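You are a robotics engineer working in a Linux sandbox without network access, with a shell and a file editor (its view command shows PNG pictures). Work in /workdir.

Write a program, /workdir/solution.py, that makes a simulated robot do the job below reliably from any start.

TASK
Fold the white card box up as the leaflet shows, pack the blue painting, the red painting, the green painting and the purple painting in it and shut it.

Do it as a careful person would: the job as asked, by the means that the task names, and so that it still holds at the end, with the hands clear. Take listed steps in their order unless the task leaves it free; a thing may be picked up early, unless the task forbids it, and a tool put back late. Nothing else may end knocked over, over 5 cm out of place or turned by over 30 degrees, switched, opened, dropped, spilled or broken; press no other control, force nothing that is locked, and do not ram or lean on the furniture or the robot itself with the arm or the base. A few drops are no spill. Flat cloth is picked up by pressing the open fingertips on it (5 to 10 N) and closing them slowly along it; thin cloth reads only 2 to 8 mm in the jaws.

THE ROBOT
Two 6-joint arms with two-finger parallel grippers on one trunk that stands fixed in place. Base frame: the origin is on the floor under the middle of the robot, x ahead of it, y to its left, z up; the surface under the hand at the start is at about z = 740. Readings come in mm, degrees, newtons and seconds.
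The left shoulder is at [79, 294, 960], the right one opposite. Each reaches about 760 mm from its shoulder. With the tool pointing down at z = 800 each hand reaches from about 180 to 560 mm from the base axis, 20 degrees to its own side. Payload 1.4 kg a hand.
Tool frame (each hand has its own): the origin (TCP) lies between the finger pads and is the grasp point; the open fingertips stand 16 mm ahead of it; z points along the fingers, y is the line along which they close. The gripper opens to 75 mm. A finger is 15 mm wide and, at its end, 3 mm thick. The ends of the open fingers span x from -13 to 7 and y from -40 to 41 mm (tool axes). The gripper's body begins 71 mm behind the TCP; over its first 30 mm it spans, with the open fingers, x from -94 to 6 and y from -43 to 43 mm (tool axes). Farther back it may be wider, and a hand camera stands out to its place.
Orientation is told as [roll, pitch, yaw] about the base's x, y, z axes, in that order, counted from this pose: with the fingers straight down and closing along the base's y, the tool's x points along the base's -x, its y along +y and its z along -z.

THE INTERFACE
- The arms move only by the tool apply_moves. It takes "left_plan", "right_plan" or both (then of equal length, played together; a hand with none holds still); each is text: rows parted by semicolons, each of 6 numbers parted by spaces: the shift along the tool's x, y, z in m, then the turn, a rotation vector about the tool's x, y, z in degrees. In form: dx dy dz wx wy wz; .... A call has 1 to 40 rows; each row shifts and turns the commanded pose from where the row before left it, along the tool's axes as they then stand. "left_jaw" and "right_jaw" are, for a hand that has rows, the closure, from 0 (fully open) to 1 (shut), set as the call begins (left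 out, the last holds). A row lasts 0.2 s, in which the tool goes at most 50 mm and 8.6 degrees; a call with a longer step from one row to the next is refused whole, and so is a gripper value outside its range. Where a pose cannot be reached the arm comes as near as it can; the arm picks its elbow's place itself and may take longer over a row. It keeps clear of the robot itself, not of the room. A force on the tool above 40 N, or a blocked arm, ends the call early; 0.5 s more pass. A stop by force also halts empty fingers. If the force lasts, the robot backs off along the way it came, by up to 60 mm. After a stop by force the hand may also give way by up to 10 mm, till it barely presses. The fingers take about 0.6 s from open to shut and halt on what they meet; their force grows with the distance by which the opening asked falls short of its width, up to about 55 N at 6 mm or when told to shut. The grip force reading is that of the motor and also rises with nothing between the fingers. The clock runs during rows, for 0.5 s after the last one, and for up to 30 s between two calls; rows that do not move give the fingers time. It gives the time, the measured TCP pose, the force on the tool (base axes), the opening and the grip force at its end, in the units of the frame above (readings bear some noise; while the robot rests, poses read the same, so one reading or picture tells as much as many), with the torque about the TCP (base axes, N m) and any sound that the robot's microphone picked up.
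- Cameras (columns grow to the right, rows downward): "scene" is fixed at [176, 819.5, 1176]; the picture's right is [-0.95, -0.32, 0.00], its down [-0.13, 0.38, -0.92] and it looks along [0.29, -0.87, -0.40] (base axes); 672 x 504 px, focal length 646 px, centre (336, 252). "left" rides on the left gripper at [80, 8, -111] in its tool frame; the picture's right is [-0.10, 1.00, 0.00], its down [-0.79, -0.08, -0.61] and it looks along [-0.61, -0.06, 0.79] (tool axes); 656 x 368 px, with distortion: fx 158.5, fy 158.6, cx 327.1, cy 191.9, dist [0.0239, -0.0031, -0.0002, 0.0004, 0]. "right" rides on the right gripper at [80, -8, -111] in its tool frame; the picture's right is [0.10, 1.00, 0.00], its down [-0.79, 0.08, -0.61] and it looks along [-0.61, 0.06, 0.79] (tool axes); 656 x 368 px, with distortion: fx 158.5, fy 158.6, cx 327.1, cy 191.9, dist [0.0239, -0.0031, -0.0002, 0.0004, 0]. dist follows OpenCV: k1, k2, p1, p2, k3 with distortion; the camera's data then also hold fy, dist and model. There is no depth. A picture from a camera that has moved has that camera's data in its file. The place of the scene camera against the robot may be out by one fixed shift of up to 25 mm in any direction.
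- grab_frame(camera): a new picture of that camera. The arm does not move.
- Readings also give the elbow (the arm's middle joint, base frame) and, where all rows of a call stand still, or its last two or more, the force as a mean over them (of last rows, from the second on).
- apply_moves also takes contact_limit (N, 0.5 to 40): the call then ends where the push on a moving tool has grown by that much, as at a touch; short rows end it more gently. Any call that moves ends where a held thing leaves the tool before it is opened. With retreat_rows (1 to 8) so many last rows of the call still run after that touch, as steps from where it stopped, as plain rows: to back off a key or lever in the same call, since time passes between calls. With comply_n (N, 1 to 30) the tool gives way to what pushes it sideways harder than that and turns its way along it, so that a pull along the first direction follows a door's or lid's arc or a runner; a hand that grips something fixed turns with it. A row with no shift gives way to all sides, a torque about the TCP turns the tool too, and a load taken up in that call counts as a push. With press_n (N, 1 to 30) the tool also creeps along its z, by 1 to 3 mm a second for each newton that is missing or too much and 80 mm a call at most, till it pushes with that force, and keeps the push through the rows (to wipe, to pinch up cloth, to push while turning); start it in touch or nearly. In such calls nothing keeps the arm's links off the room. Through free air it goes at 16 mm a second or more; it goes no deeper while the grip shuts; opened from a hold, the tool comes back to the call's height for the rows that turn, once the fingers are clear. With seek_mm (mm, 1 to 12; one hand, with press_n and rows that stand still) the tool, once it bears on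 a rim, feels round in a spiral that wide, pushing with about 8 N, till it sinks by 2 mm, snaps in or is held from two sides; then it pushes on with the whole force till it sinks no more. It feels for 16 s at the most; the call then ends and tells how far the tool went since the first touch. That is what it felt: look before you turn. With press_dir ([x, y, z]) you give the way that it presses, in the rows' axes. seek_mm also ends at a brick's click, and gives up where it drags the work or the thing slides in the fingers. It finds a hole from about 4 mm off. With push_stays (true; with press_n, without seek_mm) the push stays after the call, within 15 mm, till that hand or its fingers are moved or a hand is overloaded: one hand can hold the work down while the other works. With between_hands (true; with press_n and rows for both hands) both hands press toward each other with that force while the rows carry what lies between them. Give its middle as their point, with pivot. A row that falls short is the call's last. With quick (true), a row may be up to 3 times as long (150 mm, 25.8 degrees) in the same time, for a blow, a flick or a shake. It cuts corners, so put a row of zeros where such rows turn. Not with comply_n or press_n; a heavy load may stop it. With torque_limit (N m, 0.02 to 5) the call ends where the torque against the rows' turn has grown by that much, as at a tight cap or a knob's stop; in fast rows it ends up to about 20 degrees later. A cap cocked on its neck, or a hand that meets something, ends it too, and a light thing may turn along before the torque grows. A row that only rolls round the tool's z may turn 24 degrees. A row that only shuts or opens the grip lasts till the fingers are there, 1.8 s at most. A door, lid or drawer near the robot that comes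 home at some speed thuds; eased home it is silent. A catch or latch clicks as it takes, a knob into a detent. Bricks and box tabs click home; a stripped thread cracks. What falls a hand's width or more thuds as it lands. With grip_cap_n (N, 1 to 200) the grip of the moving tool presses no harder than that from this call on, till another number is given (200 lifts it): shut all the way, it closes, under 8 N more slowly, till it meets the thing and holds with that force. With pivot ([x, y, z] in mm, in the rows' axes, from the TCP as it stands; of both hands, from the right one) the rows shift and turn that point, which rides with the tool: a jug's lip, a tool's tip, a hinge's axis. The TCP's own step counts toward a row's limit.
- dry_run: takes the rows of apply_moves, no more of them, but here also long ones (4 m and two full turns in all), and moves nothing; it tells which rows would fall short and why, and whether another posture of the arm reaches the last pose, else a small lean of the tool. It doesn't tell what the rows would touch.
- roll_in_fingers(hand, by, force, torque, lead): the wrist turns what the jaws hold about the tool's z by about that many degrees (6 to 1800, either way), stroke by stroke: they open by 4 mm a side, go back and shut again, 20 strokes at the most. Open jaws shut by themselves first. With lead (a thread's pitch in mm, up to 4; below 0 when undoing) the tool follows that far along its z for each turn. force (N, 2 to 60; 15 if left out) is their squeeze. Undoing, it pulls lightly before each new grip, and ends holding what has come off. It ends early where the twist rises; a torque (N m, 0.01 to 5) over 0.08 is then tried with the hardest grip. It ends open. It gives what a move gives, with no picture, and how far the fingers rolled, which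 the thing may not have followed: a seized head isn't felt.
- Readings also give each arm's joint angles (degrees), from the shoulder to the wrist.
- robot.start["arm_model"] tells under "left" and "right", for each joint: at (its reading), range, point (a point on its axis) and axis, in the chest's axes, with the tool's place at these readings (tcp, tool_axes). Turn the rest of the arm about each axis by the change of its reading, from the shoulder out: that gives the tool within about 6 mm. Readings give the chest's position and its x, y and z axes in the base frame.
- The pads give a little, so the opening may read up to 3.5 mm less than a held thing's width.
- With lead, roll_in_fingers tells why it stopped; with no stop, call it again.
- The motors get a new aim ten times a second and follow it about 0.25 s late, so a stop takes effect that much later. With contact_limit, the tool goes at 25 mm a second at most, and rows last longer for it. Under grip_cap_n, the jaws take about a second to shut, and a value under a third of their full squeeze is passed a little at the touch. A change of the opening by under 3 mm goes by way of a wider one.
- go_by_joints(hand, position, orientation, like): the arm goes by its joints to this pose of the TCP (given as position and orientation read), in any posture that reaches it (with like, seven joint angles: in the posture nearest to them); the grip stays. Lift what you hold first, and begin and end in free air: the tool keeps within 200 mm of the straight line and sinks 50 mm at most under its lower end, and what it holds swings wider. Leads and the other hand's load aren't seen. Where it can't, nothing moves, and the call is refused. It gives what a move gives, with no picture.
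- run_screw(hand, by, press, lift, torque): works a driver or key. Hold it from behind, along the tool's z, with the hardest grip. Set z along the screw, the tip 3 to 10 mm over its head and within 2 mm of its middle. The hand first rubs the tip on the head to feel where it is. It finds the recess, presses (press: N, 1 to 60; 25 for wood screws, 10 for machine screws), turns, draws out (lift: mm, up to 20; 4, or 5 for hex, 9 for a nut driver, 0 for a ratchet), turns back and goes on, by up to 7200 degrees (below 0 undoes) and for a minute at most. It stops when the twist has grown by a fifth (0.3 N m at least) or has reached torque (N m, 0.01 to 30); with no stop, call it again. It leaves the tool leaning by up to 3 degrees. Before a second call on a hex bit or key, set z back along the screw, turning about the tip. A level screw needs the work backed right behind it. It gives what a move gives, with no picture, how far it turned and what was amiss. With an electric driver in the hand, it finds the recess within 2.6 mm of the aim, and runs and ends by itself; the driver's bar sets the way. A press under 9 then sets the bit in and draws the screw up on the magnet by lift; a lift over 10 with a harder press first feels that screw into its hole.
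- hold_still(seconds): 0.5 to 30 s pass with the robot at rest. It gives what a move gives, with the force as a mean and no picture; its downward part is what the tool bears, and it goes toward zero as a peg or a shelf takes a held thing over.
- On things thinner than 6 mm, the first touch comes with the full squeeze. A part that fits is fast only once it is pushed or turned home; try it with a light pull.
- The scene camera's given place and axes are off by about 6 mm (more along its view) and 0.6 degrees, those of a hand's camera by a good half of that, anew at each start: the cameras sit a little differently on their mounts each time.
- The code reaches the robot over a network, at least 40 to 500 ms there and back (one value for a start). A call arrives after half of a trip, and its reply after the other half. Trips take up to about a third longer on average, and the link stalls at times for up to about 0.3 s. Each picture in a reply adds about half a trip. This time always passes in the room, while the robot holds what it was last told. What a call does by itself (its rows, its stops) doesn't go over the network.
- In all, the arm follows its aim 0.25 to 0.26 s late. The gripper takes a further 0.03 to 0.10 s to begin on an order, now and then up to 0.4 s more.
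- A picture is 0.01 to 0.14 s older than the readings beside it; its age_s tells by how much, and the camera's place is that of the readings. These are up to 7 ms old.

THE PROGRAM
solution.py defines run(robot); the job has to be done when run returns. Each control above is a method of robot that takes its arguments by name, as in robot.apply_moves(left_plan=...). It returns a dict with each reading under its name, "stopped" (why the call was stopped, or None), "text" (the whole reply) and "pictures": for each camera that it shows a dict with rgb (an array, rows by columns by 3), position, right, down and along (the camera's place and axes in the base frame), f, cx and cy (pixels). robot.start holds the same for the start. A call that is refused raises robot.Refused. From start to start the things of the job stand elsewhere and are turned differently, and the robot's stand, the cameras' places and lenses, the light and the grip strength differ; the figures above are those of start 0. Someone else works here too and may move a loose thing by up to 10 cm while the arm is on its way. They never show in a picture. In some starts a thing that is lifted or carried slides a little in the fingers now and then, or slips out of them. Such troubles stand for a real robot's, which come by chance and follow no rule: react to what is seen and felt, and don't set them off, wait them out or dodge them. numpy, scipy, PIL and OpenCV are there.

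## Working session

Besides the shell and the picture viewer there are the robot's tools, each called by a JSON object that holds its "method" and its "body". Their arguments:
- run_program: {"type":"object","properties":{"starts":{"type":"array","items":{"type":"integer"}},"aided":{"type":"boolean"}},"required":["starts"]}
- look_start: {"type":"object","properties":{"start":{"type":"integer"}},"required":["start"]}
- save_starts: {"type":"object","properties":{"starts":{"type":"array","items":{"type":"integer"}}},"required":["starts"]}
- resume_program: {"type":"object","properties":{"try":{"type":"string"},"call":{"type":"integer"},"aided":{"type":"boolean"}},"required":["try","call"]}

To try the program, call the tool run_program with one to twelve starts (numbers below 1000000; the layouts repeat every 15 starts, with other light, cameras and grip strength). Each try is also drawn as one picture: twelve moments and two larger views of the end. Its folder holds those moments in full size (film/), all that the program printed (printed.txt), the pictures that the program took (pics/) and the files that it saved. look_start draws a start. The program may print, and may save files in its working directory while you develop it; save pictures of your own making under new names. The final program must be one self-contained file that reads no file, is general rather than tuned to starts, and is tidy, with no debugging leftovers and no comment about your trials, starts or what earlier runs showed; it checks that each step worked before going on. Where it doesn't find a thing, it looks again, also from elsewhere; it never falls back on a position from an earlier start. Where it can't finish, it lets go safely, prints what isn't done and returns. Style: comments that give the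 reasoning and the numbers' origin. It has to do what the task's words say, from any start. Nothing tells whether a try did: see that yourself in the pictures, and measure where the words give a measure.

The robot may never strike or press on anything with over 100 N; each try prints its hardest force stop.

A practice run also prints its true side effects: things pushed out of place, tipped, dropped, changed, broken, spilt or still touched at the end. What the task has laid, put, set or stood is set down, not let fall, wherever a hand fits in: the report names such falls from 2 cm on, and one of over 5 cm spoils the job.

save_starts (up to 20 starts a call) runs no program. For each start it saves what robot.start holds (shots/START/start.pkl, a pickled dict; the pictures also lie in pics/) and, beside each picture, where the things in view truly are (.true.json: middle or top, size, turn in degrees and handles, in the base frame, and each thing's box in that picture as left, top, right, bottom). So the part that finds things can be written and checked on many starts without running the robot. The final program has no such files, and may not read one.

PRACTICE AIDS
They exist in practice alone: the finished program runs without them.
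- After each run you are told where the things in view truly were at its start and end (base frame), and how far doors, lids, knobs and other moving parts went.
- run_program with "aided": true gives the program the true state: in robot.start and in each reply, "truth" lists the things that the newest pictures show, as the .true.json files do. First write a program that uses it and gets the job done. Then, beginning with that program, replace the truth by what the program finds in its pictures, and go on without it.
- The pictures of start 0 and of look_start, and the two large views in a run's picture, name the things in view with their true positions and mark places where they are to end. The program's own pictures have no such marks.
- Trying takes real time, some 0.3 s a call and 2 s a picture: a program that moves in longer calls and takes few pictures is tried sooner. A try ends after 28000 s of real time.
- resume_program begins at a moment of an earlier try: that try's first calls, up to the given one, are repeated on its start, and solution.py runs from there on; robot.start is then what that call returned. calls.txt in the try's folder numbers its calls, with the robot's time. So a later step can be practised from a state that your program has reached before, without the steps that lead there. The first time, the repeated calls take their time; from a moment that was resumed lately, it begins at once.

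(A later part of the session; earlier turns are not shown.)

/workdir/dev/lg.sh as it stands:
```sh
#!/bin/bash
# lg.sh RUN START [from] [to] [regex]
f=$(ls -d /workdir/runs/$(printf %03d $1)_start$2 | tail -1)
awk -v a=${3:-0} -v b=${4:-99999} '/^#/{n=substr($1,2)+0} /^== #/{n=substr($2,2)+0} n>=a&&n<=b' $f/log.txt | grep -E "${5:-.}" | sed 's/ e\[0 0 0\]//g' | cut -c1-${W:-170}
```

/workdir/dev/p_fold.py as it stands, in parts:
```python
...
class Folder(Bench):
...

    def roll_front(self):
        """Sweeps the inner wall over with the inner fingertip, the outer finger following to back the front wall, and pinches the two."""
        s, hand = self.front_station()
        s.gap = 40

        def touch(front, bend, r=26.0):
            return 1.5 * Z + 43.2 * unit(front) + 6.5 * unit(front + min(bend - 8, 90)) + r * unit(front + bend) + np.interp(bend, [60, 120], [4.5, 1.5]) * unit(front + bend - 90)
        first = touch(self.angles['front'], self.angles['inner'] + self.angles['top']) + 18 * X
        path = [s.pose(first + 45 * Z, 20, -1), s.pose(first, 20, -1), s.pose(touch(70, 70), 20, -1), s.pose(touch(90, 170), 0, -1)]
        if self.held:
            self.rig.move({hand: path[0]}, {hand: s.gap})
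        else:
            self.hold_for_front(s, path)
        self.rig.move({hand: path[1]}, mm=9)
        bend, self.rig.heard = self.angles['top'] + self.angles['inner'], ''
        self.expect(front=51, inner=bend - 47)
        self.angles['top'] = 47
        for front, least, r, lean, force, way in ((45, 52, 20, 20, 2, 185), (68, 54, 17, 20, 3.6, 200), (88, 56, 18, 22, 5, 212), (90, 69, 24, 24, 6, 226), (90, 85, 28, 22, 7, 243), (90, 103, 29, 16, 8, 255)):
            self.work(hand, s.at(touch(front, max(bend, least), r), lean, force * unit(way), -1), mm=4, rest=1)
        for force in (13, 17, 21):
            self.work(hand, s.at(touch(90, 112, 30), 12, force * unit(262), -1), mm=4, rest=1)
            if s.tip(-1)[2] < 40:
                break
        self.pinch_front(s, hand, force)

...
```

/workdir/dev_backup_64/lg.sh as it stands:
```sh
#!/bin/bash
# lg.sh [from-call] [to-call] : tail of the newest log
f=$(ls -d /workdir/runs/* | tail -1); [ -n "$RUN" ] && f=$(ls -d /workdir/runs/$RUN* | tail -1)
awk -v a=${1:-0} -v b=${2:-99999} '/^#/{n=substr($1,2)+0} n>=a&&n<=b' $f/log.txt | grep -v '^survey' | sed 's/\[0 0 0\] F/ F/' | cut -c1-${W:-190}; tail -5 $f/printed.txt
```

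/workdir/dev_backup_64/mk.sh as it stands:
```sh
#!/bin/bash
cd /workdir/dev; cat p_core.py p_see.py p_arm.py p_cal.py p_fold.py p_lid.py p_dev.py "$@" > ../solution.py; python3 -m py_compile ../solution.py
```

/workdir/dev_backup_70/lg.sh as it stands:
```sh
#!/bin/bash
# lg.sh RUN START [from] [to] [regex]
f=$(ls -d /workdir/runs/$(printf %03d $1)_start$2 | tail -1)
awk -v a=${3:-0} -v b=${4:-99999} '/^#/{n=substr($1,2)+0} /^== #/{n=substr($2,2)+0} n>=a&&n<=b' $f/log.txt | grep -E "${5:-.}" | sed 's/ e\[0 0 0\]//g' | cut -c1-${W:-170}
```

```bash
cd /workdir/dev; for s in 18 21 23; do grep -E "== .*(tuck|carry:4[13])|tuck.*(ear|heel).=|LOOK.*(ear|heel)" /workdir/runs/071_start$s/log.txt | awk '/carry:412/{exit} /carry:432,55/{p=1} p' | sed -E 's/^#[0-9]+ tuck:[a-zA-Z]* [lr]\[[^]]*\] e\[[^]]*\] F\[[^]]*\]//; s/^== #([0-9]+) t[0-9]+ cpu[0-9]+/\n\1/; s/#[0-9]+ LOOK.*err \[[^]]*\] [-0-9.]+/|/; s/box\([^)]*\)//' | tr '\n' ' ' | sed -E 's/ +/ /g; s/ ([0-9]+ (tuck|carry))/\n\1/g' | cut -c1-210; echo; done
```

```text
225 carry:432,55,-138 | earR=-1(-19) earL?=0(-20) heelR?=3(-19) heelL=4(-20) | earR?=-0(-19) earL=1(-20) heelR=3(-19) heelL=5(-20)
235 tuck:earR | earR=-1(-19) earL?=0(-20) heelR=3(-19) heelL=3(-20) w30 front=1 sideR=73 earR=-13 w0 sideR=74 earR=-3 w0 earR=-12 | earR=-11(-12) earL?=2(-20) heelR?=3(-19) heelL?=1(-20)
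251 tuck:earR | earL?=-1(-20) heelR=4(-19) heelL=1(-20) w2 front=-0 earR=163 w2 inner=1 earR=92 w30 earR=85 | sideR=77(86) earR=82(85) earL=2(-20) heelR?=4(-19) heelL=1(-20)
266 tuck:heelR | sideR?=78(86) earL=0(-20) heelR?=3(-19) heelL?=1(-20) w30 sideR=70 heelR=-13 w0 sideR=71 heelR=-14 | earL=0(-20) heelR=-13(-14) heelL?=1(-20)
281 tuck:heelR | earL=-0(-20) heelL?=4(-20) w4 front=-1 back=-0 heelR=164 w2 inner=1 sideR=86 heelR=92 w30 top=-0 heelR=90 | sideR?=72(86) earL=-0(-20) heelR=93(90) heelL?=1(-20)
296 carry:432,-55,-42 | earL?=-0(-20) heelL?=1(-20) | earL=0(-20) heelL=1(-20)
306 tuck:earL | earL?=-0(-20) heelL=2(-20) w30 earL=-14 sideL=73 | sideL=81(72) earL?=-16(-15) heelL?=3(-20) | earL=-15(-15) heelL?=2(-20)
325 tuck:earL | heelL=4(-20) w2 earL=163 front=-2 sideL=87 w2 earL=93 w30 earL=85 sideL=86 | sideL?=74(86) earL?=82(85) heelL=3(-20) | sideL?=69(86) earL=87(85) heelL=-1(-20)
345 tuck:heelL | sideL?=73(86) heelL?=1(-20) w30 sideL=72 heelL=-14 w0 front=-2 sideL=69 heelL=-13 | heelL=-12(-13)
360 tuck:heelL w2 inner=2 top=1 front=-4 sideL=84 back=1 heelL=-14 w3 inner=1 front=-1 heelL=167 w2 sideL=86 back=-0 heelL=92 w30 heelL=90 | sideL?=70(86) heelL?=91(90) | sideL?=69(86) heelL=89(90) 


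214 carry:432,55,-138 | earL=0(-14) heelR=1(-11) heelL=2(-14) | earL=0(-14) heelR=0(-11) heelL?=2(-14)
224 tuck:earR | earL=0(-14) heelR=2(-11) heelL=3(-14) w2 earR=-12 sideR=85 back=-1 w2 earR=163 w2 earR=92 inner=1 front=-2 sideR=86 back=0 w30 earR=86 sideR=82 | earR=84(86) earL=0(-14) heelR?=2(-11) heelL=4(-1
240 tuck:heelR | earL=-0(-14) heelR?=4(-11) heelL=5(-14) w2 sideR=85 heelR=1 w4 front=-3 sideR=84 heelR=165 w2 front=-0 sideR=86 heelR=93 w30 sideR=83 heelR=92 | earL=0(-14) heelR=90(92) heelL=6(-14)
255 carry:432,-55,-42 | earL?=0(-14) heelL?=6(-14) | earL=1(-14) heelL=5(-14)
265 tuck:earL | earL?=0(-14) heelL=4(-14) w30 front=2 earL=-9 sideL=73 w0 front=-0 earL=-10 | sideL?=82(74) earL?=-15(-10) heelL?=3(-14) | earL=-10(-10) heelL?=4(-14)
285 tuck:earL | heelL=4(-14) w2 earL=163 sideL=87 back=0 w2 front=-2 earL=92 w30 earL=86 sideL=83 | sideL?=76(83) earL=83(86) heelL?=4(-14)
301 tuck:heelL | sideL?=74(83) heelL?=2(-14) w30 heelL=-8 sideL=71 w0 heelL=-10 sideL=66 | heelL?=-10(-10) | heelL=-12(-10)
319 tuck:heelL w3 front=-0 heelL=166 sideL=86 w2 heelL=93 w30 heelL=90 sideL=83 | sideL?=65(83) heelL=90(90) 


236 carry:432,55,-138 | earL?=-1(-22) heelL=3(-22) | earL=-1(-22) heelL=3(-22)
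246 tuck:earR | earL?=-0(-22) heelL=1(-22) w2 earR=163 front=-1 w2 earR=92 inner=1 w30 earR=85 sideR=84 | earR=85(85) earL?=-2(-22) heelL=1(-22)
262 tuck:heelR | earL=-1(-22) heelL=3(-22) w2 sideR=85 heelR=-14 w3 heelR=166 w2 heelR=92 w30 sideR=84 heelR=89 | earL=-1(-22) heelR=88(89) heelL=3(-22)
277 carry:432,-55,-42 | earL?=-1(-22) heelL?=3(-22) | earL?=-0(-22) heelL=3(-22)
287 tuck:earL | earL?=-2(-22) heelL=2(-22) w30 earL=-15 sideL=74 front=0 back=-1 w0 earL=-19 sideL=72 | sideL=82(73) earL?=-19(-18) heelL?=1(-21) | earL=-19(-18) heelL=3(-21)
308 tuck:earL | heelL=3(-21) w2 earL=163 sideL=87 front=-2 back=1 w2 earL=93 w30 earL=85 sideL=86 | sideL?=75(86) earL?=82(85) heelL?=3(-21) | sideL?=73(86) earL?=86(85) heelL?=3(-21) | sideL=76(86) earL=86(85)
335 tuck:heelL | sideL?=79(86) heelL?=0(-21) w30 sideL=69 heelL=-13 | heelL=-13(-13)
350 tuck:heelL w3 inner=0 top=-0 front=-0 heelL=166 w2 sideL=86 heelL=92 back=-0 w30 heelL=91 | sideL?=72(86) heelL?=94(91) | sideL?=69(86) heelL?=97(91) | sideL?=75(86) heelL?=88(91) | sideL?=72(86) heelL=95(9
```

```bash
cd /workdir/dev; for a in "28 395 408" "23 430 441" "19 372 384"; do set -- $a; W=150 ./lg.sh 71 $1 $2 $3 | grep roll_front | sed 's/roll_front //' | tail -9; echo; done; for s in 16 17 26 27; do awk '/== .*roll_front/{p=1} /DONE lock/{p=0} p' ../runs/071_start$s/log.txt | grep roll_front | sed -n '7,13p' | sed 's/roll_front //' | cut -c1-130; echo; done
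```

```text
#400 r[-7 -167 32] e[1 1 0] F[-1 0 2] w40 
#401 r[-8 -116 54] e[0 6 2] F[-1 -2 -1] w40 top=56 front=42
#402 r[-7 -87 59] e[1 9 1] F[-1 -3 0] w40 inner=2 top=61 front=65
#403 r[-6 -64 56] e[2 9 0] F[0 -2 1] w40 earL=88 inner=4 top=67 front=79 earR=88
#404 r[-6 -54 48] e[2 7 -4] F[0 -2 2] w40 earL=94 inner=6 top=71 front=86 earR=93
#405 r[-6 -50 42] e[2 4 -3] F[-2 -1 4] w41 earL=98 inner=7 top=78 front=90 sideL=87 sideR=87 earR=98
#406 r[-6 -50 30] e[2 3 -5] F[-2 -2 4] w40 earL=96 inner=12 top=96 sideL=91 sideR=91 earR=96
#407 r[-6 -52 15] e[1 2 -16] F[1 1 6] w37 earL=93 inner=34 top=99 earR=93
#408 r[-8 -53 15] F[-3 -1 0] w36 earL=92 inner=40 top=98 earR=92

#433 r[-7 -167 32] e[1 1 -1] F[0 1 1] w40 
#434 r[-7 -117 53] e[1 4 2] F[-1 -2 -1] w39 top=57 front=41
#435 r[-4 -90 57] e[5 7 0] F[-1 -2 0] w39 inner=3 top=62 front=63
#436 r[-4 -64 55] e[4 9 -1] F[1 -2 2] w39 earR=88 earL=88 top=64 front=82
#437 r[-4 -56 49] e[4 4 -4] F[1 -2 3] w39 earR=94 earL=93 inner=5 top=70 front=87
#438 r[-4 -51 40] e[4 3 -5] F[-2 -2 4] w39 earR=100 earL=99 sideL=87 inner=9 top=79 front=91 sideR=87
#439 r[-4 -51 35] e[4 1 0] F[2 -2 6] w40 sideL=90 inner=13 top=88 sideR=90
#440 r[-8 -50 15] e[0 4 -16] F[0 1 6] w40 earR=94 earL=94 sideL=92 inner=30 top=99 sideR=92
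#441 r[-9 -52 16] F[0 0 0] w32 earR=92 earL=92 inner=42

#376 r[-6 -88 58] e[2 8 1] F[0 -2 -1] w40 inner=2 top=58 front=67
#377 r[-5 -64 56] e[3 8 0] F[-1 -2 0] w40 earL=88 top=61 front=83 earR=97
#378 r[-4 -54 50] e[3 7 -2] F[0 -1 2] w40 earL=97 inner=5 top=64 front=91 earR=111
#379 r[-5 -51 44] e[3 2 -1] F[-1 -3 4] w40 earL=98 sideL=86 inner=9 top=73 sideR=83 earR=116
#380 r[-4 -51 38] e[3 2 3] F[-2 -3 8] w40 sideL=89 inner=12 top=83 sideR=91
#381 r[-5 -51 38] e[3 2 7] F[-1 -3 15] w41 inner=14 sideR=92
#382 r[-4 -51 38] e[4 3 7] F[1 -4 21] w41 
#383 r[-4 -50 38] e[4 3 7] F[0 -4 26] w41 
#384 r[-5 -48 41] e[3 6 16] F[-1 -7 22] w35 earL=100 inner=18 earR=115

#333 r[-7 -54 48] e[1 7 -5] F[1 -2 3] w40 earR=99 earL=101 sideR=84 inner=5 top=67 front=90 sideL=83
#334 r[-7 -51 43] e[1 2 -1] F[-2 -4 6] w40 earR=100 earL=103 inner=13 top=68 front=91 sideL=84
#335 r[-7 -51 36] e[1 2 1] F[-1 -3 7] w40 earL=102 sideR=89 top=84 sideL=89
#336 r[-7 -50 17] e[1 4 -15] F[0 1 6] w40 earR=94 earL=94 sideR=92 inner=29 top=99 sideL=92
#337 r[-8 -52 16] e[0 3 -9] F[-3 -4 4] w32 earR=93 earL=93 inner=40 back=0
#338 r[-9 -62 16] e[0 -1 -6] F[1 -2 4] w8 earR=90 earL=90 sideR=88 inner=110 top=70 front=90 sideL=88
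#339 r[-8 -54 2] e[-1 3 -3] F[0 -1 7] w29 inner=80 top=71 front=88

#375 r[-9 -55 50] e[-1 6 -2] F[0 -3 2] w40 earL=96 sideL=82 earR=93 front=86 top=68 inner=6
#376 r[-10 -50 44] e[-1 4 0] F[-2 -2 5] w40 earL=104 sideL=85 earR=100 sideR=85 front=91 top=72 inner=8
#377 r[-9 -50 32] e[-1 3 -3] F[-2 -1 6] w40 earL=99 sideL=91 earR=98 sideR=91 top=92 inner=12
#378 r[-11 -50 17] e[-3 3 -14] F[-1 0 6] w40 earL=94 earR=94 sideR=92 top=99 inner=28
#379 r[-12 -52 16] e[-4 3 -9] F[-2 -4 4] w32 earL=92 earR=92 inner=41
#380 r[-13 -62 16] e[-4 0 -6] F[2 0 6] w8 earL=90 sideL=88 earR=90 sideR=88 front=90 top=71 inner=109
#381 r[-12 -54 2] e[-4 3 -3] F[0 -1 5] w29 top=70 inner=108

#459 r[-8 -57 49] e[0 3 -3] F[1 -1 3] w40 earR=92 earL=96 front=85 top=68 inner=6
#460 r[-8 -51 39] e[0 3 -6] F[-2 -2 4] w40 earR=99 sideR=87 earL=104 front=91 top=79 inner=8 sideL=87
#461 r[-8 -51 34] e[0 2 -1] F[-1 -1 5] w40 sideR=90 earL=102 top=88 inner=12 sideL=90
#462 r[-9 -52 17] e[-1 2 -14] F[0 2 4] w40 earR=94 sideR=92 earL=94 top=99 inner=28 sideL=92
#463 r[-11 -52 17] e[-3 2 -8] F[-2 -3 5] w32 earR=93 earL=93 inner=39 back=1
#464 r[-11 -59 17] e[-2 2 -5] F[1 -4 6] w15 earR=90 sideR=89 earL=90 top=78 inner=88 sideL=89
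#465 r[-12 -55 1] e[-5 3 -4] F[0 -2 4] w29 front=88 top=83 inner=69

#367 r[-6 -57 49] e[1 4 -3] F[1 -1 2] w40 earR=91 front=85 top=70 inner=6 earL=94
#368 r[-7 -50 40] e[1 4 -5] F[0 -2 4] w40 earR=99 sideR=87 front=91 top=79 inner=8 sideL=87 earL=102
#369 r[-7 -51 31] e[1 2 -4] F[-1 -1 5] w40 earR=97 sideR=91 top=94 inner=12 sideL=91 earL=97
#370 r[-15 -51 13] e[-7 3 -18] F[0 1 4] w40 earR=94 top=99 inner=32 earL=94
#371 r[-15 -51 15] e[-7 3 -10] F[-1 -2 2] w32 earR=92 inner=41 earL=92
#372 r[-16 -62 15] e[-7 0 -7] F[0 0 3] w9 earR=90 sideR=88 front=90 top=70 inner=110 sideL=88 earL=90
#373 r[-15 -56 2] e[-7 1 -4] F[0 -1 6] w29 inner=108
```

```bash
cd /workdir/dev; ls; wc -l p_*.py; cat mk.sh; cat sub.py
```

```text
e1.py
e10.py
e11.py
e12.py
e13.py
e14.py
e15.py
e16.py
e17.py
e18.py
e19.py
e2.py
e20.py
e21.py
e22.py
e23.py
e24.py
e25.py
e26.py
e27.py
e28.py
e29.py
e3.py
e30.py
e31.py
e32.py
e33.py
e34.py
e35.py
e4.py
e5.py
e6.py
e7.py
e8.py
e9.py
fit2.py
fit_outline.py
fitcol.py
folds.py
kin.py
lg.sh
lib.py
m1.py
mk.sh
mock.py
old_see.py
opt.py
ortho.py
ov.py
p_arm.py
p_cal.py
p_core.py
p_dev.py
p_devmove.py
p_fold.py
p_job.py
p_lid.py
p_paint.py
p_script.py
p_see.py
sheet.py
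snaps.py
spheres.npy
sub.py
sum.sh
t_col.py
t_dbg.py
t_dz.py
t_fit.py
t_late.py
t_look.py
t_p.py
t_paint.py
t_shows.py
t_track.py
   325 p_arm.py
    81 p_cal.py
   137 p_core.py
   134 p_dev.py
    49 p_devmove.py
   532 p_fold.py
   171 p_job.py
   112 p_lid.py
    41 p_paint.py
    44 p_script.py
   413 p_see.py
  2039 total
#!/bin/bash
# mk.sh [python lines]: dev build; mk.sh final: plain build
cd /workdir/dev; cat p_core.py p_see.py p_paint.py p_arm.py p_cal.py p_fold.py p_lid.py p_job.py > ../solution.py
if [ "$1" != final ]; then cat p_dev.py >> ../solution.py; for l in "$@"; do echo "$l" >> ../solution.py; done; fi; python3 -m py_compile ../solution.py
def sub(f,*pairs):
    s=open('/workdir/dev/'+f).read()
    for a,b in zip(pairs[::2],pairs[1::2]):
        assert s.count(a)==1,(f,a,s.count(a))
        s=s.replace(a,b)
    open('/workdir/dev/'+f,'w').write(s)
```

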